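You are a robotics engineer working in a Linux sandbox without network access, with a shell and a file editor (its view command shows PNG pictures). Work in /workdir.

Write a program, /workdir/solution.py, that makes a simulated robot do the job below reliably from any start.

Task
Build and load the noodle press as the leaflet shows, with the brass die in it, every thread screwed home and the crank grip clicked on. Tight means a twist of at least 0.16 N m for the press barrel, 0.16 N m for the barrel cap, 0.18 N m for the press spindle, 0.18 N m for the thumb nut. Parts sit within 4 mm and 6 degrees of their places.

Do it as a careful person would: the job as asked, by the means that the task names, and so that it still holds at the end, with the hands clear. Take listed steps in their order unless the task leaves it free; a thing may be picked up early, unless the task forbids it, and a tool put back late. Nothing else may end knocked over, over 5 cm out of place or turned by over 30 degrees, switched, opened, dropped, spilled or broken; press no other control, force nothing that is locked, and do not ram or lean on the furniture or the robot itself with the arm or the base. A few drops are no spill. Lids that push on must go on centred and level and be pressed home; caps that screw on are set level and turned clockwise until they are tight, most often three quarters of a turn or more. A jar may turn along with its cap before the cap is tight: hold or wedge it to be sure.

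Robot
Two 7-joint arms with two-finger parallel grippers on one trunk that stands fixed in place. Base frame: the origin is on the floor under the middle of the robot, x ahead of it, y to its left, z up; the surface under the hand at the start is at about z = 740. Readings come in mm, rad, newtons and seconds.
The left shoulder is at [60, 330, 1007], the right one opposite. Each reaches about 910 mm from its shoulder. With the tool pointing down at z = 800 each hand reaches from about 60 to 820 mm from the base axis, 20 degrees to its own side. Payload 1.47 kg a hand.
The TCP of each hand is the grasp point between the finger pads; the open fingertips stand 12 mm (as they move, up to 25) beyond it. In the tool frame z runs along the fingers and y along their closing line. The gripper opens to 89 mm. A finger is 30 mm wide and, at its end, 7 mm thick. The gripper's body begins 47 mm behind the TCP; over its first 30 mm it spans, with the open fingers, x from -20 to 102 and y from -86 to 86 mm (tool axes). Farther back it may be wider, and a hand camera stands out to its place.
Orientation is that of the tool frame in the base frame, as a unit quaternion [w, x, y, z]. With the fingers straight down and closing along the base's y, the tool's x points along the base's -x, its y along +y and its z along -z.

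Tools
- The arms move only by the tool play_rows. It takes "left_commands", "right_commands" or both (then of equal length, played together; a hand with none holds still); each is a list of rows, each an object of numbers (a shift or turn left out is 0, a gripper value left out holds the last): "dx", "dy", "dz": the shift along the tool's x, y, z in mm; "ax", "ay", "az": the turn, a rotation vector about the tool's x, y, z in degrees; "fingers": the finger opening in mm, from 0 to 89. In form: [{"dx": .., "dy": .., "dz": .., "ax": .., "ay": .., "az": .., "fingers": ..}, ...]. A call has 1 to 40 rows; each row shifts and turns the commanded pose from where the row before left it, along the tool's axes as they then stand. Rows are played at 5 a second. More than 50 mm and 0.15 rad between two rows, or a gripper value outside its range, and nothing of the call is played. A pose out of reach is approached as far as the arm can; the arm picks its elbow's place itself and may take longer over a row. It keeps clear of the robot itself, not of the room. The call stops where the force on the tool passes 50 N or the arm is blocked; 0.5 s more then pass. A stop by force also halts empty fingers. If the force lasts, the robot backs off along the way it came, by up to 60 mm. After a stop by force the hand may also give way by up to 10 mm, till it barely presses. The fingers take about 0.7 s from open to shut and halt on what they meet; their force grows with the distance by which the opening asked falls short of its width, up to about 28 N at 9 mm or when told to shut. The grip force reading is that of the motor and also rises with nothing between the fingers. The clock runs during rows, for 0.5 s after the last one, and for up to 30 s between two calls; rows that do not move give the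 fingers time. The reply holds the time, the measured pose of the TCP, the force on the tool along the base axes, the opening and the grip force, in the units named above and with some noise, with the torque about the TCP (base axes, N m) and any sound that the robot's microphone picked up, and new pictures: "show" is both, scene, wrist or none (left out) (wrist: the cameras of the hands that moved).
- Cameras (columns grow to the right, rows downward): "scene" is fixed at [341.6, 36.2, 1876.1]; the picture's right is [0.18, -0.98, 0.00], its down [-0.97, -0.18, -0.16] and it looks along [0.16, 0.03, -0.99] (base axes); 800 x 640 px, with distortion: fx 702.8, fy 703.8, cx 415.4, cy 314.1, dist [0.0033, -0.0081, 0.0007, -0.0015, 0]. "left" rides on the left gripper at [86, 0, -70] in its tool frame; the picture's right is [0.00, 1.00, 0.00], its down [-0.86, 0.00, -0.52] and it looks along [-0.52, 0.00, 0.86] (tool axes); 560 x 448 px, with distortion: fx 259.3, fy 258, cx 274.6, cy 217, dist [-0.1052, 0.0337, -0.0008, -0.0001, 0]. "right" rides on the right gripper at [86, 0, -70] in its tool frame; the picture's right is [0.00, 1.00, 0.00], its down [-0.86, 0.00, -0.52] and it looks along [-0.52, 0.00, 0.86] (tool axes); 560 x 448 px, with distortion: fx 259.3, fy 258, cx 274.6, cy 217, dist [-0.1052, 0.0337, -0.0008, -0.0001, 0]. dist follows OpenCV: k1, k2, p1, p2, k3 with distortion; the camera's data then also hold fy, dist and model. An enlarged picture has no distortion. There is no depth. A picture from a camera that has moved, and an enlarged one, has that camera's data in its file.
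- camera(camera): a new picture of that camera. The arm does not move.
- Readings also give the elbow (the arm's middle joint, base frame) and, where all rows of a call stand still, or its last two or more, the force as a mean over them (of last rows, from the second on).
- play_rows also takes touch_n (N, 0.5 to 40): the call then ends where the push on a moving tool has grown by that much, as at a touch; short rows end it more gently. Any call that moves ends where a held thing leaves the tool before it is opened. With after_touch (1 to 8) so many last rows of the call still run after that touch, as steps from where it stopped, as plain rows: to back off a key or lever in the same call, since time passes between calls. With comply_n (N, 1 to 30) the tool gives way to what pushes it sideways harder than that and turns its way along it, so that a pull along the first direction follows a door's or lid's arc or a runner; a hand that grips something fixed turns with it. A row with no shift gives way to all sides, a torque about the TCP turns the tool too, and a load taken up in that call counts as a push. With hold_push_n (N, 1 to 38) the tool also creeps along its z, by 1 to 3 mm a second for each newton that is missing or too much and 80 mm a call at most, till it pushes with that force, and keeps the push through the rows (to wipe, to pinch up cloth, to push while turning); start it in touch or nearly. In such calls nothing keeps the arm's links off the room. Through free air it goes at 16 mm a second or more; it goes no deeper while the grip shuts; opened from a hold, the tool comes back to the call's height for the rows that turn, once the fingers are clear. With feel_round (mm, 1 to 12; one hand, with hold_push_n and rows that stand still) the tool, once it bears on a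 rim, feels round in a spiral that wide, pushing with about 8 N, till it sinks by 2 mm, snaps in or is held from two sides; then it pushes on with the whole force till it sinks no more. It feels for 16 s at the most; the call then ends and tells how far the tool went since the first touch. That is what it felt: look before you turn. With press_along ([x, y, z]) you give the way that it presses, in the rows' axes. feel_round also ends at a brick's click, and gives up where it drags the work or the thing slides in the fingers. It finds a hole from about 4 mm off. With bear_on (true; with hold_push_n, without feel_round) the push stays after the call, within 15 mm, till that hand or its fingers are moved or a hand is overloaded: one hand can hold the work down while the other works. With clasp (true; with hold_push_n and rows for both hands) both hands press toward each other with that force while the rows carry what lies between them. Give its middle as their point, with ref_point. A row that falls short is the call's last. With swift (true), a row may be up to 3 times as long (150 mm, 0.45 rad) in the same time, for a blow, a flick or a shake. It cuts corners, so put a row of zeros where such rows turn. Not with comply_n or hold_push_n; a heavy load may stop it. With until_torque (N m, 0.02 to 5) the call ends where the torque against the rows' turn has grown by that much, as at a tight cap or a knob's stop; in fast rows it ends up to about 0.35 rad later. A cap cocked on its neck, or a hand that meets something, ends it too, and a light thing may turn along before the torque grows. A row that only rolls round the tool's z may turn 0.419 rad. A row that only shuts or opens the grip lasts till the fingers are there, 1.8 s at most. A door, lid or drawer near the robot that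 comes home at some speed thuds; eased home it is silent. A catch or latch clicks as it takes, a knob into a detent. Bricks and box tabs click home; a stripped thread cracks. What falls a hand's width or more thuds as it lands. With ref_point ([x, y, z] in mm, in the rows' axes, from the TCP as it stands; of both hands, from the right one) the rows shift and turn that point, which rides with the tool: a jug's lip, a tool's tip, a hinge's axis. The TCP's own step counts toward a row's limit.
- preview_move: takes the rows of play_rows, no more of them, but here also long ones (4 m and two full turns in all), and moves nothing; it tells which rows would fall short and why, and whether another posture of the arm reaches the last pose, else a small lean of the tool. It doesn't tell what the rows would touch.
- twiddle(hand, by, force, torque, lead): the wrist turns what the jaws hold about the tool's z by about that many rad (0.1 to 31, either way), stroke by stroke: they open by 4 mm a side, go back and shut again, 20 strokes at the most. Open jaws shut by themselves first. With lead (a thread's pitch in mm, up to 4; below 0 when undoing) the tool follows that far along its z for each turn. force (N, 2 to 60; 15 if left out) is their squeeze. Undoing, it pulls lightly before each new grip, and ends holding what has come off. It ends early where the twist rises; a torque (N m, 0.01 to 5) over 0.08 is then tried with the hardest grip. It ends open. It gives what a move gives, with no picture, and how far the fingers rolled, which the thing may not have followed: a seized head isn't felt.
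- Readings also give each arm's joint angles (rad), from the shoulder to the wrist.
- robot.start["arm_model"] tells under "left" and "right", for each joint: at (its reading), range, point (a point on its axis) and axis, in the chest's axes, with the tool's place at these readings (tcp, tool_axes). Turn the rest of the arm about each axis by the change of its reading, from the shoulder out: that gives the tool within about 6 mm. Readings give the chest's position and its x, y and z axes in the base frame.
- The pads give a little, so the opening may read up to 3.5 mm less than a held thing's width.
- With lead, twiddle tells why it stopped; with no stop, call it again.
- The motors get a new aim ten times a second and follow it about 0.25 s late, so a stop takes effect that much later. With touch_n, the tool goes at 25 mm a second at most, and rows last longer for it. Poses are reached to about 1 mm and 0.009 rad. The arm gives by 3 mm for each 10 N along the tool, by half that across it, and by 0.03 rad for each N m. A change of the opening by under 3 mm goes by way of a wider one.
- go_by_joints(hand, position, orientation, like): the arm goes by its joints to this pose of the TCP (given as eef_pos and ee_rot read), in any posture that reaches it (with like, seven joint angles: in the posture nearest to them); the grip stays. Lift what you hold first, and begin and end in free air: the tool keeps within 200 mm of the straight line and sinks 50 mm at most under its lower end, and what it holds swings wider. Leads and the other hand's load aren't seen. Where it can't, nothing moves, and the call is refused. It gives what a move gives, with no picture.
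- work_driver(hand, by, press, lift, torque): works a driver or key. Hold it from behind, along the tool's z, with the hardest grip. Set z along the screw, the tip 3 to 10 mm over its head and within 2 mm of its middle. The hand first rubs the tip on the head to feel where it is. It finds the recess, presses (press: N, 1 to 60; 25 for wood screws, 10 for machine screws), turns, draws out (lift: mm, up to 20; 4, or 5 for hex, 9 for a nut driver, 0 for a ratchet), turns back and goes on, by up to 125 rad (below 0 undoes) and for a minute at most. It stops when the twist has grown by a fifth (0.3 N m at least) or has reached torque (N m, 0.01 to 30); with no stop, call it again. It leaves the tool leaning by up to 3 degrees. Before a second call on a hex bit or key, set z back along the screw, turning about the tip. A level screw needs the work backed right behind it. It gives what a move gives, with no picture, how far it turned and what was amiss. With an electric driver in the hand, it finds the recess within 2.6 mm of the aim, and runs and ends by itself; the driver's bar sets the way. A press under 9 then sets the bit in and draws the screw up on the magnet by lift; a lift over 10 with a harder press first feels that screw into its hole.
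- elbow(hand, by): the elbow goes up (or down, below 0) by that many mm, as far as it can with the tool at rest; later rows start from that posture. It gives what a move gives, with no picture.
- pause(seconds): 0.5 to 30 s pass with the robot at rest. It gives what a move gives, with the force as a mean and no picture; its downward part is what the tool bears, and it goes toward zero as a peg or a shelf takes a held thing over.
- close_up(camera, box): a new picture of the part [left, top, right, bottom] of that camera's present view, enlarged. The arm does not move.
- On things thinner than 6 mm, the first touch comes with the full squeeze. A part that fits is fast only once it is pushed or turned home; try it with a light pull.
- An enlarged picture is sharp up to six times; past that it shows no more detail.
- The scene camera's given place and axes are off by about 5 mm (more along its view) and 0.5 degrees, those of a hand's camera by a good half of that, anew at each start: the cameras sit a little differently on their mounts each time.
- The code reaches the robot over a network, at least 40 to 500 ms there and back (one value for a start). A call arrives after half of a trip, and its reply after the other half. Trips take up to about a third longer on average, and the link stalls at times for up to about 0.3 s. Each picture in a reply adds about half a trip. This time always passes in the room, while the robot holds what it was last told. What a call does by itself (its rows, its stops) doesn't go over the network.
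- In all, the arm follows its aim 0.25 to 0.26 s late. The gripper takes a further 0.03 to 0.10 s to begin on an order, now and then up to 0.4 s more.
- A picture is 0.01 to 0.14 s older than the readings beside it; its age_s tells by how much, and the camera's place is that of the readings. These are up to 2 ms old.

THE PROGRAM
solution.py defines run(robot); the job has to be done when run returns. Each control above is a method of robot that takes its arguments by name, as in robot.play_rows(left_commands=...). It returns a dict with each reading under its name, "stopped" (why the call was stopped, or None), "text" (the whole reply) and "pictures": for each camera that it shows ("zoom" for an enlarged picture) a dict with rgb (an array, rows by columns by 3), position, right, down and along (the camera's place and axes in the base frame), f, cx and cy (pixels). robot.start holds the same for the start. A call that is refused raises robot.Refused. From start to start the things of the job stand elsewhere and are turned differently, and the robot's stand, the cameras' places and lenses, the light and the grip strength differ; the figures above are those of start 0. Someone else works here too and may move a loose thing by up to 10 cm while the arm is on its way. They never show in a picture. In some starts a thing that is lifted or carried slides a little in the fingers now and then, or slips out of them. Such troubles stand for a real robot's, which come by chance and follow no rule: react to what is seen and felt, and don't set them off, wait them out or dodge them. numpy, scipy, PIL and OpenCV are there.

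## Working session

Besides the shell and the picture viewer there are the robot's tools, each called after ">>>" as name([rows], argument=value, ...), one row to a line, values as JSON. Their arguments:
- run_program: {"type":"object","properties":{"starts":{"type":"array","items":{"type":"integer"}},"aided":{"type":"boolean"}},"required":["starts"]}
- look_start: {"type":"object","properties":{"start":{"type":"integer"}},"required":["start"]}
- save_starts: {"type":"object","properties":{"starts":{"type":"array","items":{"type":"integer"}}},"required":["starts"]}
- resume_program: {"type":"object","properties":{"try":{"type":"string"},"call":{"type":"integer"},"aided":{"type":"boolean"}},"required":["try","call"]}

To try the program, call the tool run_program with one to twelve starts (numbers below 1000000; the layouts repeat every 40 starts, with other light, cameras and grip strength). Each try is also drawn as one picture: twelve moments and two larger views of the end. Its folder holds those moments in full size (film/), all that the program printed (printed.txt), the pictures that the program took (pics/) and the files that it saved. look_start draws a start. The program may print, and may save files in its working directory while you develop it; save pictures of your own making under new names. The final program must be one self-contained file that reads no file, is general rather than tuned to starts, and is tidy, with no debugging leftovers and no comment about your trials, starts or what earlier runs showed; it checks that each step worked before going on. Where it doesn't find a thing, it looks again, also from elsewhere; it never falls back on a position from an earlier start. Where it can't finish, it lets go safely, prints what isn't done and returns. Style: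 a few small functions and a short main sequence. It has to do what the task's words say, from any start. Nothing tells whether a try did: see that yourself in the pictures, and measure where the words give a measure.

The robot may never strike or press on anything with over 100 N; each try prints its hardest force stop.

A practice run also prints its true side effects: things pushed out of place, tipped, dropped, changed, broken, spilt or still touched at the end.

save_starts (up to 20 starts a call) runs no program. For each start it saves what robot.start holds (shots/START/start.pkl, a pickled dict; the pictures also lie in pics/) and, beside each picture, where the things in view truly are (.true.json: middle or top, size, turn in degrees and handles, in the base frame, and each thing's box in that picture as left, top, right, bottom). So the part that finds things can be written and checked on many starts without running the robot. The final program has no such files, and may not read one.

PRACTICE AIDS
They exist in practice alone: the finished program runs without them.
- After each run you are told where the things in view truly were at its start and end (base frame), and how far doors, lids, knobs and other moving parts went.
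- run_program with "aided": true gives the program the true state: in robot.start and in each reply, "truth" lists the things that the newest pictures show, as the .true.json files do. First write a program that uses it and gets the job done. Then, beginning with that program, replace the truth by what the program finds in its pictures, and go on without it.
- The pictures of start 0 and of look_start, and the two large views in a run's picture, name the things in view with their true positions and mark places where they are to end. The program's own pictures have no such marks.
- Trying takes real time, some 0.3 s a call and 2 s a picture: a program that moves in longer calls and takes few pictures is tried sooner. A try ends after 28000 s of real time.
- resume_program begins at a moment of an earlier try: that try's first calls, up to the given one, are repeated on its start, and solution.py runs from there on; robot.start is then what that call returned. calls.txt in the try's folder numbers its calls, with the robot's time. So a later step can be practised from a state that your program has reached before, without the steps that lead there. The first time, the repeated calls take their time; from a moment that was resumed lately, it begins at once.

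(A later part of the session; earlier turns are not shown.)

```bash
cd /workdir; cat src/a_head.py src/b_shapes.py src/c_vision.py
```

```text
"""Builds and loads the noodle press. Lengths are in mm, angles in degrees, forces in N."""
import copy
import functools
import heapq
import itertools
import re
from dataclasses import dataclass

import cv2
import numpy as np
from scipy.ndimage import gaussian_filter1d, map_coordinates, zoom
from scipy.optimize import least_squares
from scipy.spatial.transform import Rotation

TABLE, BOARD = 740.0, 760.0
UP = np.array([0.0, 0.0, 1.0])
NOTHING = np.empty((0, 3))


class Trouble(Exception):
    """A step did not work as it should."""


# ---------------------------------------------------------------- geometry

def frame(place=(0, 0, 0), yaw=0.0, pitch=0.0, roll=0.0):
    """The 4 x 4 pose with this place and these turns about z, y and x."""
    pose = np.eye(4)
    pose[:3, :3] = Rotation.from_euler("ZYX", [yaw, pitch, roll], degrees=True).as_matrix()
    pose[:3, 3] = place
    return pose


def twist(motion):
    """The pose for a small motion: three shifts, then a rotation vector."""
    pose = frame(motion[:3])
    pose[:3, :3] = Rotation.from_rotvec(motion[3:], degrees=True).as_matrix()
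    return pose


def turned(pose, point, **angles):
    """The pose turned about the base's axes through a point of its own."""
    place = apply(pose, point)
    return frame(place, **angles) @ frame(-place) @ pose


def apply(pose, points):
    return np.asarray(points, float) @ pose[:3, :3].T + pose[:3, 3]


def heading(vector):
    return np.degrees(np.arctan2(vector[1], vector[0]))


def slant(pose):
    """By how much a pose is tipped from upright."""
    return np.degrees(np.arccos(np.clip(pose[2, 2], -1, 1)))


def wrap(angle):
    return (angle + 180) % 360 - 180


def length(vectors):
    return np.linalg.norm(vectors, axis=-1)


# A shape is a list of convex pieces, each a colour and its corner points.

def ring(radius, z, x=0.0, y=0.0):
    turn = np.linspace(0, 2 * np.pi, 48, endpoint=False)
    return np.c_[x + radius * np.cos(turn), y + radius * np.sin(turn), np.full(48, z)]


def disc(colour, radius, z, x=0.0, y=0.0):
    return [(colour, ring(radius, z, x, y))]


def drum(colour, radius, low, high, top=None, bevel=0.0, x=0.0):
    side = np.vstack([ring(radius - bevel, low, x), ring(radius, low + bevel, x),
                      ring(radius, high - bevel, x), ring(radius - bevel, high, x)])
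    return (disc(colour, radius - bevel, low, x) + [(colour, side)]
            + disc(top or colour, radius - bevel, high, x))


def block(colour, xs, ys, zs):
    return [(colour, np.array(list(itertools.product(xs, ys, zs)), float))]


def moved(shape, pose):
    return [(colour, apply(pose, points)) for colour, points in shape]


def points_of(shape):
    return np.vstack([points for _, points in shape])


def middle(shape):
    points = points_of(shape)
    return (points.min(0) + points.max(0)) / 2


def resting(shape, pose, spot):
    """The pose shifted so that the shape has its middle over a spot and its lowest point at the spot's height."""
    lowest = apply(pose, points_of(shape))[:, 2].min()
    return frame(np.subtract(spot, (*apply(pose, middle(shape))[:2], lowest))) @ pose


# ---------------------------------------------------------------- the things

SHAPES = {
    "slotted die": drum("grey", 26, 0, 14, "slotted", 0.5),
    "coarse die": drum("black", 26, 0, 14, bevel=0.5),
    "fine die": drum("brass", 26, 0, 14, bevel=0.5),
    "catch bowl": [("blue", np.vstack([ring(32, 0), ring(47, 20), ring(52.5, 46)]))]
                  + disc("grey", 50.5, 46),
    "press barrel": drum("mirror", 34.5, 0, 17, "steel") + drum("mirror", 26.7, 17, 105, "steel")[1:]
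                    + disc("steel", 24.5, 105.1),
    "rice dough": drum("grey", 22.5, 0, 58, "plain", 3),
    "press piston": drum("red", 23.5, 0, 11, bevel=0.5) + drum("red", 8, 11, 31, bevel=0.5)[1:],
    "barrel cap": drum("mirror", 30.5, 0, 16.3, "grey", 0.5) + drum("grey", 12, 16.3, 28)[1:]
                  + disc("hole", 6.35, 28.1) + disc("mirror", 27, -0.1),
    "press spindle": drum("brass", 12.6, 61.5, 79.5) + drum("steel", 6, 0, 61.5)
                     + drum("steel", 5.2, 79.5, 88.5)[1:] + drum("steel", 3.9, 88.5, 106.5, bevel=0.7)[1:],
    "press crank": block("red", (10, 63), (-7, 7), (2, 10)) + drum("red", 11, 0, 12)
                   + disc("hole", 5.5, 12.1) + drum("red", 9, 0, 12, x=70)
                   + drum("steel", 4, 12, 39, bevel=1.2, x=70)[1:],
    "thumb nut": drum("brass", 14.7, 5, 15, bevel=0.3) + drum("brass", 7.5, 0, 5)[:2]
                 + disc("hole", 4.2, 15.1) + disc("hole", 4, -0.1),
    "crank grip": [("beech", np.vstack([ring(8.8, 0), ring(11.4, 14), ring(11.4, 30), ring(8, 42)]))]
                  + disc("beech", 8, 42) + disc("beech", 8.8, 0) + disc("hole", 4.5, -0.1),
    "saucer": drum("green", 46, 0, 14),
    "rack": block("wood", (-70, 70), (-25, 25), (0, 30)),
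    "stand": block("wood", (-68, 68), (-148, 148), (-20, 0))
             + [("grey", np.vstack([ring(36, 85), ring(12, 85, y=69), ring(12, 85, y=-69)]))]
             + disc("mirror", 30, 92) + disc("mirror", 7, 95, y=69) + disc("mirror", 7, 95, y=-69)
             + disc("mirror", 4, 45, 45, 36) + disc("mirror", 4, 45, 45, -36),
}
SCREWS = [disc("grey", 4.65, 1.4, x, y) for x in (-56, 56) for y in (-136, 136)]
IN_RACK = {"press spindle": frame((44.6, 0, 6)), "crank grip": frame((-40.5, 0, 30))}
BOWL, BARREL, DOUGH, PISTON = "catch bowl", "press barrel", "rice dough", "press piston"
CAP, SPINDLE, CRANK, NUT, GRIP = "barrel cap", "press spindle", "press crank", "thumb nut", "crank grip"
REVERSIBLE = ("slotted die", "coarse die", "fine die", DOUGH)     # alike at both ends
WALLS = block("wall", (-700, 700), (740, 1100), (0, 900))       # beside the table, in the stand's frame
PIN = frame((70, 0, 12))        # the grip's place on the crank
# Where a part that lies on its side is held: the width there and the place, if that isn't its middle.
WAISTS = {PISTON: (47, (0, 0, 5.5)), CAP: (61.5, (0, 0, 8)), SPINDLE: (26, (0, 0, 70)), CRANK: (8, (70, 0, 30)),
          NUT: (29, (0, 0, 10))}


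def waist(name):
    return np.array(WAISTS[name][1], float) if name in WAISTS else middle(SHAPES[name])


def flipped(name, pose):
    """The pose with the part turned end over end about its waist."""
    return pose @ frame(2 * waist(name)[2] * UP, roll=180)


@dataclass(frozen=True)
class Step:
    """How a part goes in. `rim`, `rest` and `seat` are heights of its foot over the stand's board."""
    width: float                # between the fingers
    bite: float                 # the fingertips' height over its foot
    rim: float                  # where it reaches the mouth of its place
    rest: float                 # where it is let go
    seat: float                 # where it is home
    aside: float = 0.0          # its place along the board
    lead: float = 0.0           # its thread's pitch
    torque: float = 0.0


STEPS = {
    "slotted die": Step(52, 4.5, 0, -4.5, -5, aside=115),
    "coarse die": Step(52, 4.5, 0, -4.5, -5, aside=-115),
    "catch bowl": Step(7, 22, 5, 0, 0),
    "fine die": Step(52, 4.5, 92, 87, 85),
    "press barrel": Step(53.5, 75, 99, 90, 85, lead=3, torque=0.35),
    "rice dough": Step(44.5, 42, 190, 152, 99),
    "press piston": Step(16, 19, 190, 174, 157),
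    "barrel cap": Step(61.5, 4, 190, 183, 178, lead=3, torque=0.35),
    "press spindle": Step(26, 63, 206, 200, 188, lead=4, torque=0.32),
    "press crank": Step(22, 2.5, 295, 268, 268),
    "thumb nut": Step(29, 3.5, 295, 288, 280, lead=1.25, torque=0.3),
    "crank grip": Step(22.5, 20, 307, 280, 280),
}


# ---------------------------------------------------------------- seeing

def first(items):
    return items[0]


def best_of(matches, count):
    return sorted(matches, key=first, reverse=True)[:count]


def round_brush(radius):
    return cv2.getStructuringElement(cv2.MORPH_ELLIPSE, (2 * radius + 1,) * 2)


def sort_colours(rgb, table):
    """Masks by colour name, and the brightness; both are judged against the table's colour."""
    red, light, blue = np.moveaxis(np.log((np.maximum(rgb, 0) + 4) / table), -1, 0)
    red, blue = red - light, blue - light
    black = (light < -1.05) & (red < 0.4)
    grey = (red > -0.03) & (red < 0.28) & (red + blue > 0.12) & ~black
    brass = (blue < -0.5) & (red > 0.1) & (red < 0.3 - 0.12 * blue) & ~black
    scarlet = red > 0.7 - 0.15 * blue
    masks = dict(
        table=(abs(red) < 0.08) & (blue > -0.6) & (blue < 0.12) & ~grey & ~black,
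        wood=(red > 0.35) & (blue < -0.2) & ~brass & ~scarlet,
        beech=(red > 0.25) & (red < 0.58) & (blue < -0.15) & (light > -0.45) & ~brass,
        blue=(blue > 0.2) & (red < 0.05), green=(red < -0.25) & (blue < 0),
        grey=grey, black=black | grey & (light < -0.62), steel=grey | black, brass=brass, red=scarlet)
    return masks, np.float32(np.nan_to_num(light))


def grain(image):
    """At each edge of an image, a unit vector with twice the edge's angle; elsewhere about zero."""
    across, down = (cv2.Sobel(np.float32(image), -1, *order, scale=1 / 8) for order in ((1, 0), (0, 1)))
    slope = np.nan_to_num(np.atleast_3d(across + 1j * down))
    vector = (slope ** 2).sum(-1) / ((abs(slope) ** 2).sum(-1) + 0.04 ** 2)
    return np.dstack([vector.real, vector.imag])


class View:
    """A picture with its camera's pose, which `mount` corrects; the shape `screen` hides a part of it."""

    def __init__(self, picture, mount=np.eye(4), screen=(), table=None):
        self.picture, self.screen = picture, screen
        self.given = frame(picture["position"])
        self.given[:3, :3] = np.transpose([picture[k] for k in ("right", "down", "along")])
        self.pose = self.given @ mount
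        self.table = self.table_colour() if table is None else table

    def pixels(self, points):
        lens = self.picture
        local = apply(np.linalg.inv(self.pose), points)
        depth = np.maximum(local[..., 2], 0.5 * length(local[..., :2]) + 1e-6)
        x, y = local[..., 0] / depth, local[..., 1] / depth
        k1, k2, p1, p2, k3 = lens.get("dist", np.zeros(5))
        r2 = x * x + y * y
        scale = 1 + r2 * (k1 + r2 * (k2 + r2 * k3))
        u = x * scale + 2 * p1 * x * y + p2 * (r2 + 2 * x * x)
        v = y * scale + 2 * p2 * x * y + p1 * (r2 + 2 * y * y)
        return np.stack([lens["f"] * u + lens["cx"], lens.get("fy", lens["f"]) * v + lens["cy"]], -1)

    def colours(self, points):
        """The colours at those of the points that are in the picture."""
        rgb, spots = self.picture["rgb"], np.int32(self.pixels(points))[:, ::-1]
        return rgb[tuple(spots[((spots >= 0) & (spots < rgb.shape[:2])).all(1)].T)] + 4.0

    def table_colour(self):
        """The colour of the green table top, as this camera renders it."""
        rgb = self.colours(np.mgrid[260:730:6, -520:520:6, TABLE:TABLE + 1].reshape(3, -1).T)
        greenest = rgb[np.argsort((rgb[:, 0] + 20) / rgb[:, 1])]
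        return np.median(greenest[len(rgb) // 10:len(rgb) // 2], 0)

    def paint(self, shape, project=None, size=None):
        """A picture of the shape's piece numbers; -1 is the background."""
        canvas = np.full(size or self.picture["rgb"].shape[:2], -1, np.int16)
        distance = [length(points.mean(0) - self.pose[:3, 3]) for _, points in shape]
        for i in np.argsort(distance)[::-1]:
            corners = np.clip((project or self.pixels)(shape[i][1]), -3000, 3000)
            cv2.fillConvexPoly(canvas, cv2.convexHull(np.int32(corners * 16)), int(i), shift=4)
        return canvas

    def cover(self, shape):
        return cv2.dilate(np.uint8(self.paint(shape) >= 0), round_brush(int(self.picture["f"] / 100))) > 0

    def covered(self):
        return self.cover(self.screen)

    def edges(self, shape):
        """Points on the pieces' visible outlines, their normals, and the colours inside and outside."""
        pieces, found = self.paint(shape), []
        for i, (_, corners) in enumerate(shape):
            hull = cv2.convexHull(np.float32(self.pixels(corners)), returnPoints=False)[:, 0]
            loop = corners[np.append(hull, hull[0])]
            run = np.append(0, np.cumsum(length(np.diff(self.pixels(loop), axis=0))))
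            steps = np.linspace(0, run[-1], max(12, int(run[-1] / 4)), endpoint=False)
            points = np.transpose([np.interp(steps, run, axis) for axis in loop.T])
            spots = self.pixels(points)
            normals = (np.roll(spots, -1, 0) - np.roll(spots, 1, 0))[:, ::-1] * (1, -1)
            normals /= length(normals)[:, None] + 1e-9
            inside, outside = (map_coordinates(pieces, (spots + by * normals).T[::-1], order=0, cval=-1)
                               for by in (-1.5, 2.5))
            shown = (inside == i) & ~map_coordinates(self.covered, spots.T[::-1], order=0)
            found.append([values[shown] for values in (points, normals, inside, outside)])
        points, normals, inside, outside = map(np.concatenate, zip(*found))
        names = np.array([colour for colour, _ in shape] + [""])
        return points, normals, names[inside], names[outside]

    def evidence(self, points, normals, inside, outside, offsets):
        """How clear an edge of the right colours lies at these offsets in pixels along each normal."""
        where = np.float32(self.pixels(points)[:, None] + offsets[:, None] * normals[:, None])
        smooth = cv2.GaussianBlur(np.float32(self.picture["rgb"]), (0, 0), 0.7)
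        lines = cv2.remap(smooth, where, None, cv2.INTER_CUBIC, borderMode=cv2.BORDER_REPLICATE)
        slope = length(gaussian_filter1d(lines, 1.5, axis=1, order=1))
        peaks = (slope > np.roll(slope, 1, 1)) & (slope >= np.roll(slope, -1, 1))
        peaks = peaks * slope ** 2 / (slope ** 2 + 2.0 ** 2)
        for colour, mask in sort_colours(lines, self.table)[0].items():
            inner, outer = (inside == colour)[:, None], (outside == colour)[:, None]
            agrees = (np.roll(mask, 5, 1) == inner) & (np.roll(mask, -5, 1) == outer)
            peaks = np.where((inner | outer) & ~agrees, 0.4 * peaks, peaks)
        return peaks


def refine(views, shape, pose, spans, pivot=None):
    """Fits the shape's outlines to the edges in the views: (share of them found, pose).

    `spans` tells how far it may shift along and turn about the axes of the frame `pivot`."""
    pivot = frame(pose[:3, 3]) if pivot is None else pivot
    free = np.diag(np.array(spans, float))[np.flatnonzero(spans)]
    count = min(41, int(5000 ** (1 / len(free))) | 1)
    trials = np.array(list(itertools.product(np.linspace(-1, 1, count), repeat=len(free))))
    scale = np.mean([view.picture["f"] / length(apply(pose, middle(shape)) - view.pose[:3, 3]) for view in views])

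    def motion(amounts):
        return pivot @ twist(amounts @ free) @ np.linalg.inv(pivot)

    def slopes_in(view, points, normals, *_):
        shifts = [view.pixels(apply(motion(0.1 * unit), points)) - view.pixels(points) for unit in np.eye(len(free))]
        return 10 * (shifts * normals).sum(-1).T

    for coarse in (True, True, False):
        outlines = [(view, view.edges(moved(shape, pose))) for view in views]
        outlines = [(view, outline) for view, outline in outlines if len(outline[0]) >= 10]
        if not outlines:
            return 0.0, pose
        slopes = np.vstack([slopes_in(view, *outline) for view, outline in outlines])
        reach = int(abs(slopes).sum(1).max() + scale + 5)
        offsets = np.arange(-2 * reach, 2 * reach + 1) / 2
        edges = np.vstack([view.evidence(*outline, offsets) for view, outline in outlines])
        amounts = np.zeros(len(free))
        if coarse:
            blurred = gaussian_filter1d(edges, max(2, 0.8 * scale, 2 * abs(slopes).max() / count), axis=1)
            cells = np.int32(2 * (trials @ slopes.T + reach) + 0.5)
            amounts = trials[blurred[np.arange(len(slopes)), cells].sum(1).argmax()]
        for width in np.maximum(0.8, scale * np.repeat([0.6, 0.4], 5)):
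            pull = edges * np.exp(-0.5 * ((offsets - (slopes @ amounts)[:, None]) / width) ** 2)
            weights, aims = pull.max(1), pull @ offsets / (pull.sum(1) + 1e-9)
            stiffness = (slopes.T * weights) @ slopes + 10 * width ** 2 * np.eye(len(free))
            amounts = np.linalg.solve(stiffness, (slopes.T * weights) @ aims)
        pose = motion(amounts) @ pose
    return weights.mean(), pose


class Plan:
    """A view, less what `hidden` covers, redrawn as a map of the plane at a level and sorted into colours."""
    AREA, CELL = np.array([[180, -690], [1080, 690]]), 1.5

    def __init__(self, view, hidden=(), level=TABLE):
        self.view, self.level = view, level
        cells = np.meshgrid(*[np.arange(*span, self.CELL) for span in self.AREA.T])
        where = np.float32(view.pixels(np.dstack([*cells, np.full_like(cells[0], level)])))
        rgb = np.where(view.cover([*view.screen, *hidden])[..., None], np.nan, np.float32(view.picture["rgb"]))
        rgb = cv2.remap(rgb, where, None, cv2.INTER_LINEAR, borderValue=(np.nan,) * 3)
        masks, light = sort_colours(rgb, view.table)
        layers = {name: np.uint8(mask) for name, mask in masks.items()}
        small, white = round_brush(2), masks["grey"] & (light > 0)
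        inside = cv2.erode(cv2.morphologyEx(layers["grey"], cv2.MORPH_CLOSE, small), small)
        marked = cv2.dilate((cv2.morphologyEx(light, cv2.MORPH_BLACKHAT, small) > 0.16) & inside, round_brush(6))
        self.layers = layers | dict(
            slotted=marked & (white | inside), plain=white & (1 - marked), grain=grain(np.log(rgb + 25)),
            mirror=np.float32(0.6 * masks["table"] + masks["steel"]),
            ground=np.uint8(masks["table"] | masks["wood"] & ~masks["beech"] | masks["green"]),
            hole=np.uint8(light < cv2.GaussianBlur(light, (0, 0), 6) - 0.15))

    def cells(self, points):
        """Where these points appear in the map."""
        eye = self.view.pose[:3, 3]
        rays = points - eye
        places = eye[:2] + rays[..., :2] * (eye[2] - self.level) / np.maximum(-rays[..., 2:], 20)
        return (places - self.AREA[0]) / self.CELL

    def scores(self, shape, margin):
        """How well the shape's colours and outlines match, up to 1, at each shift by up to `margin` cells."""
        outline = self.cells(points_of(shape))
        low = outline.min(0).astype(int) - 6
        size = outline.max(0).astype(int) + 7 - low
        if size.max() > 400:
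            return np.zeros((2 * margin + 1,) * 2)
        pieces = self.view.paint(shape, lambda points: self.cells(points) - low, tuple(size[::-1]))
        body = np.uint8(pieces >= 0)
        border = cv2.dilate(body, round_brush(5)) - cv2.dilate(body, round_brush(1))
        masks = {}
        for i in np.unique(pieces)[1:]:
            masks[shape[i][0]] = masks.get(shape[i][0], False) | (pieces == i)

        def share(layer, mask):
            window = cv2.warpAffine(self.layers[layer], np.c_[np.eye(2), margin - low], tuple(size + 2 * margin))
            return cv2.matchTemplate(window, mask.astype(window.dtype), cv2.TM_CCORR) / float((mask ** 2).sum())

        weights = [mask.sum() ** 0.5 for mask in masks.values()]
        colours = np.average([share(*pair) for pair in masks.items()], 0, weights)
        colours *= 0.3 + 0.7 * share("table" if "wood" in masks else "ground", border)
        return np.sqrt(np.maximum(colours, 0) * np.maximum(share("grain", grain(pieces)), 0))

    def slide(self, shape, pose, reach):
        """Slides the shape by up to `reach` to where it matches best: (score, pose)."""
        eye = self.view.pose[2, 3]
        gain = (eye - self.level) / max(eye - apply(pose, middle(shape))[2], 20) / self.CELL
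        margin = int(reach * gain)
        _, best, _, cell = cv2.minMaxLoc(self.scores(moved(shape, pose), margin))
        return best, frame((*(np.array(cell) - margin) / gain, 0)) @ pose

    def search(self, shape, rests, tile=90):
        """The best matches of a shape on the table; `rests` are its possible poses at x = y = 0."""
        window, centre = (int(1.5 * tile / self.CELL),) * 2, middle(shape)
        main = next(colour for colour, _ in shape if colour != "mirror")
        likely = np.minimum(cv2.blur(np.float32(self.layers[main]), window) / 0.006,
                            cv2.blur(np.float32(self.layers["ground"]), window) / 0.25)
        found = []
        for spot in itertools.product(*[np.arange(low + tile / 2, high, tile) for low, high in self.AREA.T]):
            poses = [frame((*spot, 0)) @ rest for rest in rests]
            if map_coordinates(likely, self.cells(apply(poses[0], centre))[::-1, None], order=0)[0] > 1:
                found += best_of([self.slide(shape, pose, 0.6 * tile) for pose in poses], 1)
        for turn in (8, 3) if len(rests) > 1 else (0,):
            found = [max((self.slide(shape, turned(pose, centre, yaw=by), 12) for by in {-turn, 0, turn}), key=first)
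                     for _, pose in best_of(found, 8)]
        return found

    def blocked(self, known):
        """The cells where something large, other than the known shape, hides the table."""
        table = self.layers["table"] | (self.view.paint(known, self.cells, self.layers["table"].shape) >= 0)
        other = 1 - cv2.morphologyEx(table, cv2.MORPH_OPEN, round_brush(6))
        large = cv2.morphologyEx(other, cv2.MORPH_OPEN, np.ones((53, 53), np.uint8))
        for _ in range(30):
            large = cv2.dilate(large, None) & other
        return large


def triangulate(plans, shape, pose, reach):
    """Shifts the shape by up to `reach` each way to where it matches all plans best: (score, pose)."""
    shifts = reach * np.mgrid[-1:1:21j, -1:1:21j, -1:1:21j].reshape(3, -1).T
    place, total = apply(pose, middle(shape)), 0
    for plan in plans:
        moves = plan.cells(place + shifts) - plan.cells(place)
        margin = int(abs(moves).max()) + 1
        total += map_coordinates(plan.scores(moved(shape, pose), margin), (moves + margin).T[::-1], order=1)
    return total.max() / len(plans), frame(shifts[total.argmax()]) @ pose


def locate(views, name, starts):
    """Finds a part's place and attitude in views from several sides, from rough poses: (quality, pose)."""
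    shape, centre = SHAPES[name], middle(SHAPES[name])
    plans = [Plan(view, level=apply(starts[0], centre)[2]) for view in views]
    found = [triangulate(plans, shape, pose, 30) for pose in starts]
    for step, count in ((20, 5), (20, 5), (10, 4), (10, 4), (5, 3), (5, 3)):
        turns = [{}] + [{axis: by} for axis in ("yaw", "pitch", "roll") for by in (-step, step)]
        found = [max((triangulate(plans, shape, turned(pose, centre, **turn), 10) for turn in turns), key=first)
                 for _, pose in best_of(found, count)]
    found += [triangulate(plans, shape, flipped(name, pose), 3) for _, pose in best_of(found, 2)]
    fits = [(0.0, 0.0, starts[0])]
    for score, pose in found:
        quality, pose = refine(views, shape, pose, (2, 2, 2, 4, 4, 4), frame(apply(pose, centre)))
        outline = sum(len(view.edges(moved(shape, pose))[0]) for view in views)
        height = apply(pose, points_of(shape))[:, 2].min() - TABLE
        if height > -4:
            fits.append((score * quality * outline * (1 if height < 2.5 else 0.6), np.sqrt(score * quality), pose))
    return max(fits, key=first)[1:]
```

```bash
cd /workdir; cat src/d_arm.py src/e_plan.py
```

```text
# ---------------------------------------------------------------- the arms
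# A stance is the vector (x, y, z, yaw, tilt, lean) of a tool. With all angles 0 its fingers point
# down and its camera lies toward +x; tilt turns it about the closing line and lifts the camera.

def tools(stances):
    """The tool poses of one or many stances."""
    flat = np.reshape(stances, (-1, 6))
    poses = np.tile(np.eye(4), (len(flat), 1, 1))
    poses[:, :3, :3] = Rotation.from_euler("ZYX", flat[:, 3:] * (1, -1, 1) + (0, 0, 180), degrees=True).as_matrix()
    poses[:, :3, 3] = flat[:, :3]
    return poses.reshape(*np.shape(stances)[:-1], 4, 4)


def stance_of(tool):
    yaw, pitch, roll = Rotation.from_matrix(tool[:3, :3]).as_euler("ZYX", degrees=True)
    return np.append(tool[:3, 3], (yaw, -pitch, wrap(roll - 180)))


def holding(point, place, angles):
    """The stance with these angles that brings a point of the tool to a place."""
    return np.append(place - apply(tools((0, 0, 0, *angles)), point), angles)


def raised(stance, height):
    return stance + (0, 0, height, 0, 0, 0)


def between(start, goal, step, turn=7.0):
    """Evenly spaced stances from just after `start` up to `goal`."""
    way = goal - start
    count = int(max(length(way[:3]) / step, length(way[3:]) / turn)) + 1
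    return np.linspace(start, goal, count + 1)[1:]


def row(start, goal, share=1.0):
    """The row that leads from one tool pose to another, or that share of it."""
    step = np.linalg.inv(start) @ goal
    amounts = np.append(step[:3, 3], Rotation.from_matrix(step[:3, :3]).as_rotvec(degrees=True))
    return dict(zip(("dx", "dy", "dz", "ax", "ay", "az"), (share * amounts).tolist()))


def fingertip(opening):
    """How far the fingertips stand beyond the TCP."""
    return np.sqrt(55 ** 2 - (opening / 2 - 9) ** 2) - 29.7


def hand_shape(opening):
    """Blocks that enclose the hand, in the tool's frame."""
    tip, inner = fingertip(opening), opening / 2
    shape = (block("hand", (-29, 29), (-54, 54), (-44, -75)) + block("hand", (-40, 40), (-54, 54), (-75, -150))
             + block("hand", (-64, -35), (-22, 22), (-77, -125)) + block("hand", (40, 114), (-22, 22), (-64, -140))
             + block("hand", (-48, 48), (-48, 48), (-150, -290)))
    for side in (-1, 1):
        shape += block("hand", (-15, 15), (side * inner, side * (inner + 7)), (tip, tip - 14))
        shape += block("hand", (-15, 15), (side * inner, side * (inner + 13)), (tip - 14, tip - 40))
        links = [(inner, tip - 40), (0, -50), (inner + 16, tip - 38), (min(inner + 60, 95), tip - 78)]
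        shape += [("hand", np.array([(x, side * y, z) for x in (-18, 18) for y, z in links]))]
    return shape


@functools.cache
def hand_points(opening):
    """Points that cover the hand's surface."""
    found = []
    for _, corners in hand_shape(opening):
        box = corners.reshape(2, 2, 2, 3)
        counts = [int(length(np.diff(box, axis=i)).max() / gap) + 2 for i, gap in enumerate((11, 11, 22))]
        grid = zoom(box, (*np.divide(counts, 2), 1), order=1)
        skin = np.ones(counts, bool)
        skin[1:-1, 1:-1, 1:-1] = False
        found.append(grid[skin])
    return np.vstack(found)


class Arm:
    def __init__(self, robot, side):
        start = robot.start
        self.robot, self.side, self.sign = robot, side, 1 if side == "left" else -1
        self.shoulder = np.add(start["chest position"], start["arm_model"][side]["point"][0])
        self.parking = np.array([180, 470 * self.sign, 1150, 120 * self.sign, 0, 0], float)
        self.mount = np.eye(4)      # the correction of its camera's pose
        self.stand = None           # the stand's pose as this arm measures it
        self.load = None            # its hold on a part
        self.heard = []             # the sounds during its moves
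        self.note(start, anew=True)
        self.whole = View(start["pictures"][side])
        self.camera = np.linalg.inv(self.tool) @ self.whole.given

    def note(self, reply, anew=False):
        """Takes in the readings; `anew` if the commanded pose has become the measured one."""
        self.opening, self.elbow = reply[self.side + "_opening"], reply[self.side + "_elbow"]
        self.joints, self.squeeze = np.degrees(reply[self.side + "_joint angles"]), reply[self.side + "_grasp_force"]
        self.tool = frame(reply[self.side + "_eef_pos"])
        self.tool[:3, :3] = Rotation.from_quat(np.roll(reply[self.side + "_ee_rot"], -1)).as_matrix()
        if anew:
            self.stance = stance_of(self.tool)
            wrist = self.bearing(self.stance) + self.sign * self.joints[6]
            self.stance[3] = wrist + wrap(self.stance[3] - wrist)

    def bearing(self, places):
        return heading((places[..., :3] - self.shoulder).T)

    def unwound(self, stance):
        """The same stance with its yaw in the wrist's range."""
        bearing = self.bearing(stance)
        return np.array([*stance[:3], bearing + wrap(stance[3] - bearing), *stance[4:]])

    def wrists(self, stances):
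        """The two centres of the wrist: on the tool's axis, and at the end of the forearm."""
        poses = tools(stances)
        along = poses[:, :3, 2]
        outer = poses[:, :3, 3] - 247 * along
        across = np.cross(along, np.cross(outer - self.shoulder, along))
        return outer, outer - 76 * across / length(across)[:, None]

    def strain(self, stances):
        """How near these stances come to the arm's limits, or to the other arm; over 1 is out of reach."""
        poses, (outer, inner) = tools(stances), self.wrists(stances)
        span = length(inner - self.shoulder)
        roll = np.arccos(np.clip(((outer - inner) * poses[:, :3, 0]).sum(1) / 76, -1, 1))
        wound = np.maximum(np.degrees(roll), abs(stances[:, 3] - self.bearing(stances)))
        column = np.maximum(stances[:, :3] - self.shoulder, (-np.inf, -np.inf, 0))
        bend = length(np.cross(outer - self.shoulder, poses[:, :3, 2])) / length(outer - self.shoulder)
        apart = length((np.vstack([stances[:, :3], outer]) - self.shoulder * (1, -1, 1))[:, :2])
        return max(span.max() / 641, 230 / span.min(), 210 / length(column).min(), 250 / apart.min(),
                   wound.max() / 150, 0.4 / bend.min())

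    def body(self, stances, opening, load=NOTHING):
        """Points on the hand, its load and the forearm's underside, at all these stances."""
        poses = tools(stances)
        hand = np.vstack([hand_points(round(opening)), load]) @ poses[:, :3, :3].mT + poses[:, None, :3, 3]
        outer, inner = self.wrists(stances)
        span = length(inner - self.shoulder)[:, None]
        ahead = (inner - self.shoulder) / span
        aside = np.cross(UP, ahead) / length(ahead[:, :2])[:, None]
        foot = (span ** 2 + 297 ** 2 - 351 ** 2) / (2 * span)
        elbow = self.shoulder + foot * ahead + np.sqrt(np.maximum(297 ** 2 - foot ** 2, 0)) * np.cross(ahead, aside)
        spine = np.vstack([np.linspace(elbow, inner, 16), np.linspace(inner, outer, 4)]) - 60 * UP
        forearm = spine + np.linspace(-80, 80, 9)[:, None, None, None] * aside
        return np.vstack([hand.reshape(-1, 3), forearm.reshape(-1, 3)])

    def play(self, rows, **options):
        """Plays rows; tells whether a touch that was asked for ended them."""
        reply = self.robot.play_rows(**{self.side + "_commands": rows}, **options)
        self.note(reply)
        self.heard += re.findall("heard: (.*)", reply["text"])
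        why = "out of reach" if "out of reach" in reply["text"] else reply["stopped"]
        if why or "hold_push_n" in options:
            self.note(self.robot.play_rows(**{self.side + "_commands": [{}]}), anew=True)
        if self.load and self.opening < self.load.width - 5:
            hold, self.load = self.load, None
            for _ in range(3):      # the robot halts the next calls too, until the fingers are open
                self.note(self.robot.play_rows(**{self.side + "_commands": [{"fingers": hold.width + 5}]}), anew=True)
            raise Trouble(f"the {hold.name} slipped out of the fingers")
        if why and (not options or "reach" in why or "left the tool" in why):
            raise Trouble(f"the {self.side} arm was stopped: {why}")
        return bool(why)

    def move(self, *goals, step=40.0, **options):
        """Goes through the stances in straight legs; tells whether a touch ended it."""
        path = [self.stance]
        for goal in goals:
            path += [*between(path[-1], goal, step), goal]
        poses = tools(np.array(path))
        rows = [row(a, b) for a, b in zip(poses, poses[1:])]
        for start in range(0, len(rows), 40):
            if self.play(rows[start:start + 40], **options):
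                return True
        self.stance = path[-1]
        return False

    def is_parked(self):
        return length(self.stance - self.parking) < 10

    def unfold(self, bearing):
        """Takes up the posture, elbow up, from which the arm reaches out toward a bearing."""
        tool = tools((*apply(frame(self.shoulder, bearing), (240, 0, 143)), bearing, 0, 0))
        turn = np.roll(Rotation.from_matrix(tool[:3, :3]).as_quat(), 1)
        posture = [float(-self.sign * np.radians(bearing)), -0.7, 0, 2.1, 0, 1.6, 0]
        self.note(self.robot.go_by_joints(hand=self.side, position=tool[:3, 3].tolist(), orientation=turn.tolist(),
                                          like=posture), anew=True)

    def lift_elbow(self):
        """Brings the elbow back up if it has swivelled aside, which in time would wind the arm up."""
        if abs(self.joints[2]) > 26 and abs(self.joints[1]) > 14:
            self.note(self.robot.elbow(hand=self.side, by=150))

    def unwind(self):
        """Rolls the hand back from the end of the wrist's range."""
        excess = self.stance[3] - self.bearing(self.stance)
        self.move(self.stance - (0, 0, 0, excess - np.clip(excess, -130, 130), 0, 0))

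    def rise(self, height):
        """Goes straight up to a height, as far as the arm reaches."""
        way = between(self.stance, raised(self.stance, max(height - self.stance[2], 0)), 20)
        self.move([self.stance, *(stance for stance in way if self.strain(stance[None]) < 1)][-1], step=15)

    def settle(self, goal, point=(0, 0, 0), tolerance=0.4, step=10.0):
        """Goes to a stance nearby and corrects until this point of the tool is in its place."""
        self.move(goal, step=step)
        for _ in range(6):
            miss = apply(tools(goal), point) - apply(self.tool, point)
            if length(miss * (1, 1, 0.5)) < tolerance:
                break
            self.play([row(self.tool, tools(goal), 0.7), {}])

    def fingers(self, opening):
        self.play([{"fingers": float(min(opening, 89))}])

    def view(self, around=None, screen=()):
        """A new picture of the hand's camera: whole, or enlarged about some points."""
        if around is None:
            picture = self.robot.camera(camera=self.side)["pictures"][self.side]
        else:
            self.whole.pose = self.tool @ self.camera @ self.mount
            spots, limit = self.whole.pixels(around), np.array(self.whole.picture["rgb"].shape[1::-1])
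            size = limit * np.clip((np.ptp(spots, axis=0) / limit).max() + 0.1, 0.2, 1)
            corner = np.clip((spots.min(0) + spots.max(0) - size) / 2, 0, limit - size)
            box = [int(value) for value in (*corner, *(corner + size))]
            picture = self.robot.close_up(camera=self.side, box=box)["pictures"]["zoom"]
        shape = hand_shape(self.opening)
        return View(picture, self.mount, [*moved(shape[:1] + shape[5:], self.tool), *screen], self.whole.table)

    def shape(self):
        """Pieces that enclose the whole arm."""
        joints = [self.shoulder, self.elbow, apply(self.tool, (0, 0, -250))]
        rings = [ring(90, z, x, y) for x, y, z in joints]
        return moved(hand_shape(self.opening), self.tool) + [("arm", np.vstack(rings[i:i + 2])) for i in (0, 1)]


# ---------------------------------------------------------------- finding room

TRAVEL_GAP = 16                 # the room kept on the way
GAPS = (12, 8, 5, 2)            # the room that is tried for beside the hand at work
SLACK = 12                      # by how much the fingers are opened wider than a part


class Relief:
    """A height map of a shape and of `walls`, which are heights in the cells of a Plan."""
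    CORNER, SIZE, CELL = np.array([0, -900]), (900, 620), 2.0

    def __init__(self, shape, walls, target=()):
        onto = np.c_[np.eye(2) * Plan.CELL, Plan.AREA[0] - self.CORNER] / self.CELL
        heights = np.maximum(self.drawn(shape), cv2.warpAffine(walls, onto, self.SIZE[::-1], flags=cv2.INTER_NEAREST))
        own = cv2.erode(self.drawn(target), None)
        self.maps = {gap: np.maximum(cv2.dilate(heights, round_brush(round(gap / self.CELL))), own) for gap in GAPS}
        brush = round_brush(round(TRAVEL_GAP / self.CELL))
        self.maps[TRAVEL_GAP] = cv2.dilate(heights, brush) + TRAVEL_GAP

    @classmethod
    def drawn(cls, shape):
        heights = np.full(cls.SIZE, TABLE, np.float32)
        for _, points in sorted(shape, key=lambda piece: piece[1][:, 2].max()):
            hull = cv2.convexHull(np.int32(np.round((points[:, :2] - cls.CORNER) / cls.CELL)))
            cv2.fillConvexPoly(heights, hull, float(points[:, 2].max()))
        return heights

    @classmethod
    def read(cls, heights, points):
        columns, rows = np.int32((points[:, :2] - cls.CORNER) / cls.CELL + 0.5).T
        return heights[np.clip(rows, 0, cls.SIZE[0] - 1), np.clip(columns, 0, cls.SIZE[1] - 1)]

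    def clear(self, points, gap=TRAVEL_GAP):
        return bool((points[:, 2] > self.read(self.maps[gap], points)).all())


@dataclass
class Approach:
    """A stance at work, the stance above it from which the arm may travel, and how poor they are."""
    cost: float
    arm: Arm
    stance: np.ndarray
    hover: np.ndarray


def cost(option):
    return option.cost


def approach(arm, relief, stance, openings, least, load=NOTHING):
    """Rates going straight down to a stance, from at least `least` above it; None if it can't be done."""
    stance = arm.unwound(stance)
    if abs(stance[4]) > 66 or abs(stance[5]) > 35 or arm.strain(np.array([stance, raised(stance, least)])) > 1:
        return None
    if not relief.clear(arm.body(stance[None], min(openings)), GAPS[-1]):
        return None
    hovers = (raised(stance, least + extra) for extra in (0, 20, 40, 70, 100, 140, 190))
    hover = next((h for h in hovers if relief.clear(arm.body(h[None], max(openings), load))), None)
    if hover is None or arm.strain(hover[None]) > 1:
        return None
    points = arm.body(between(hover, stance, 25), max(openings))
    gap = next((gap for gap in GAPS if relief.clear(points, gap)), None)
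    if gap is None:
        return None
    return Approach(60 / gap + 0.4 * abs(stance[4]) + 1.5 * abs(stance[5]) + 0.03 * (hover[2] - stance[2])
                    + 0.03 * abs(stance[3] - arm.bearing(stance)) + 40 * max(0, arm.strain(hover[None]) - 0.9),
                    arm, stance, hover)


def handiest(ways, what):
    """The best of those approaches that can be made, with a preference for an arm that is near."""
    if not any(ways):
        raise Trouble(f"{what} is out of the hands' reach")
    return min(filter(None, ways), key=lambda way: way.cost + 0.03 * length(way.hover - way.arm.stance))


def route(arm, relief, goal, opening, load=NOTHING, start=None):
    """The shortest chain of straight legs to the goal that is free and in reach; None if there is none."""
    start = arm.stance if start is None else start
    stops = [start, goal]
    for end, height, inward in itertools.product((start, goal), (0, 50, 120, 200, 300), (0, 0.25)):
        stop = raised(end, height)
        stop[:2] += inward * (arm.shoulder[:2] - end[:2])
        stops.append(stop)
    for bearing, distance, z in itertools.product((-40, -10, 25), (380, 500), (950, 1120)):
        place = apply(frame(arm.shoulder, bearing * arm.sign), (distance, 0, 0))
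        stops.append(np.array([*place[:2], z, *(start[3:] + goal[3:]) / 2]))

    def effort(a, b):
        return max(length((stops[a] - stops[b])[:3]), 4 * length((stops[a] - stops[b])[3:])) + 60 * (a != b)

    def free(a, b):
        way = between(stops[a], stops[b], 22)
        if a == 0 and not length((stops[b] - start)[[0, 1, 3, 4, 5]]):
            way = way[-1:]      # straight up is always a way out
        return arm.strain(way) <= max(1, arm.strain(start[None]) + 0.01) and all(
            relief.clear(arm.body(part, opening, load)) for part in np.array_split(way, len(way) // 8 + 1))

    queue, reached = [(0.0, 0.0, [0])], set()
    while queue:
        _, spent, path = heapq.heappop(queue)
        if path[-1] in reached or len(path) > 1 and not free(*path[-2:]):
            continue
        if path[-1] == 1:
            return [stops[i] for i in path[1:]]
        reached.add(path[-1])
        for i in set(range(len(stops))) - reached:
            total = spent + effort(path[-1], i)
            heapq.heappush(queue, (total + effort(i, 1), total, path + [i]))
    return None
```

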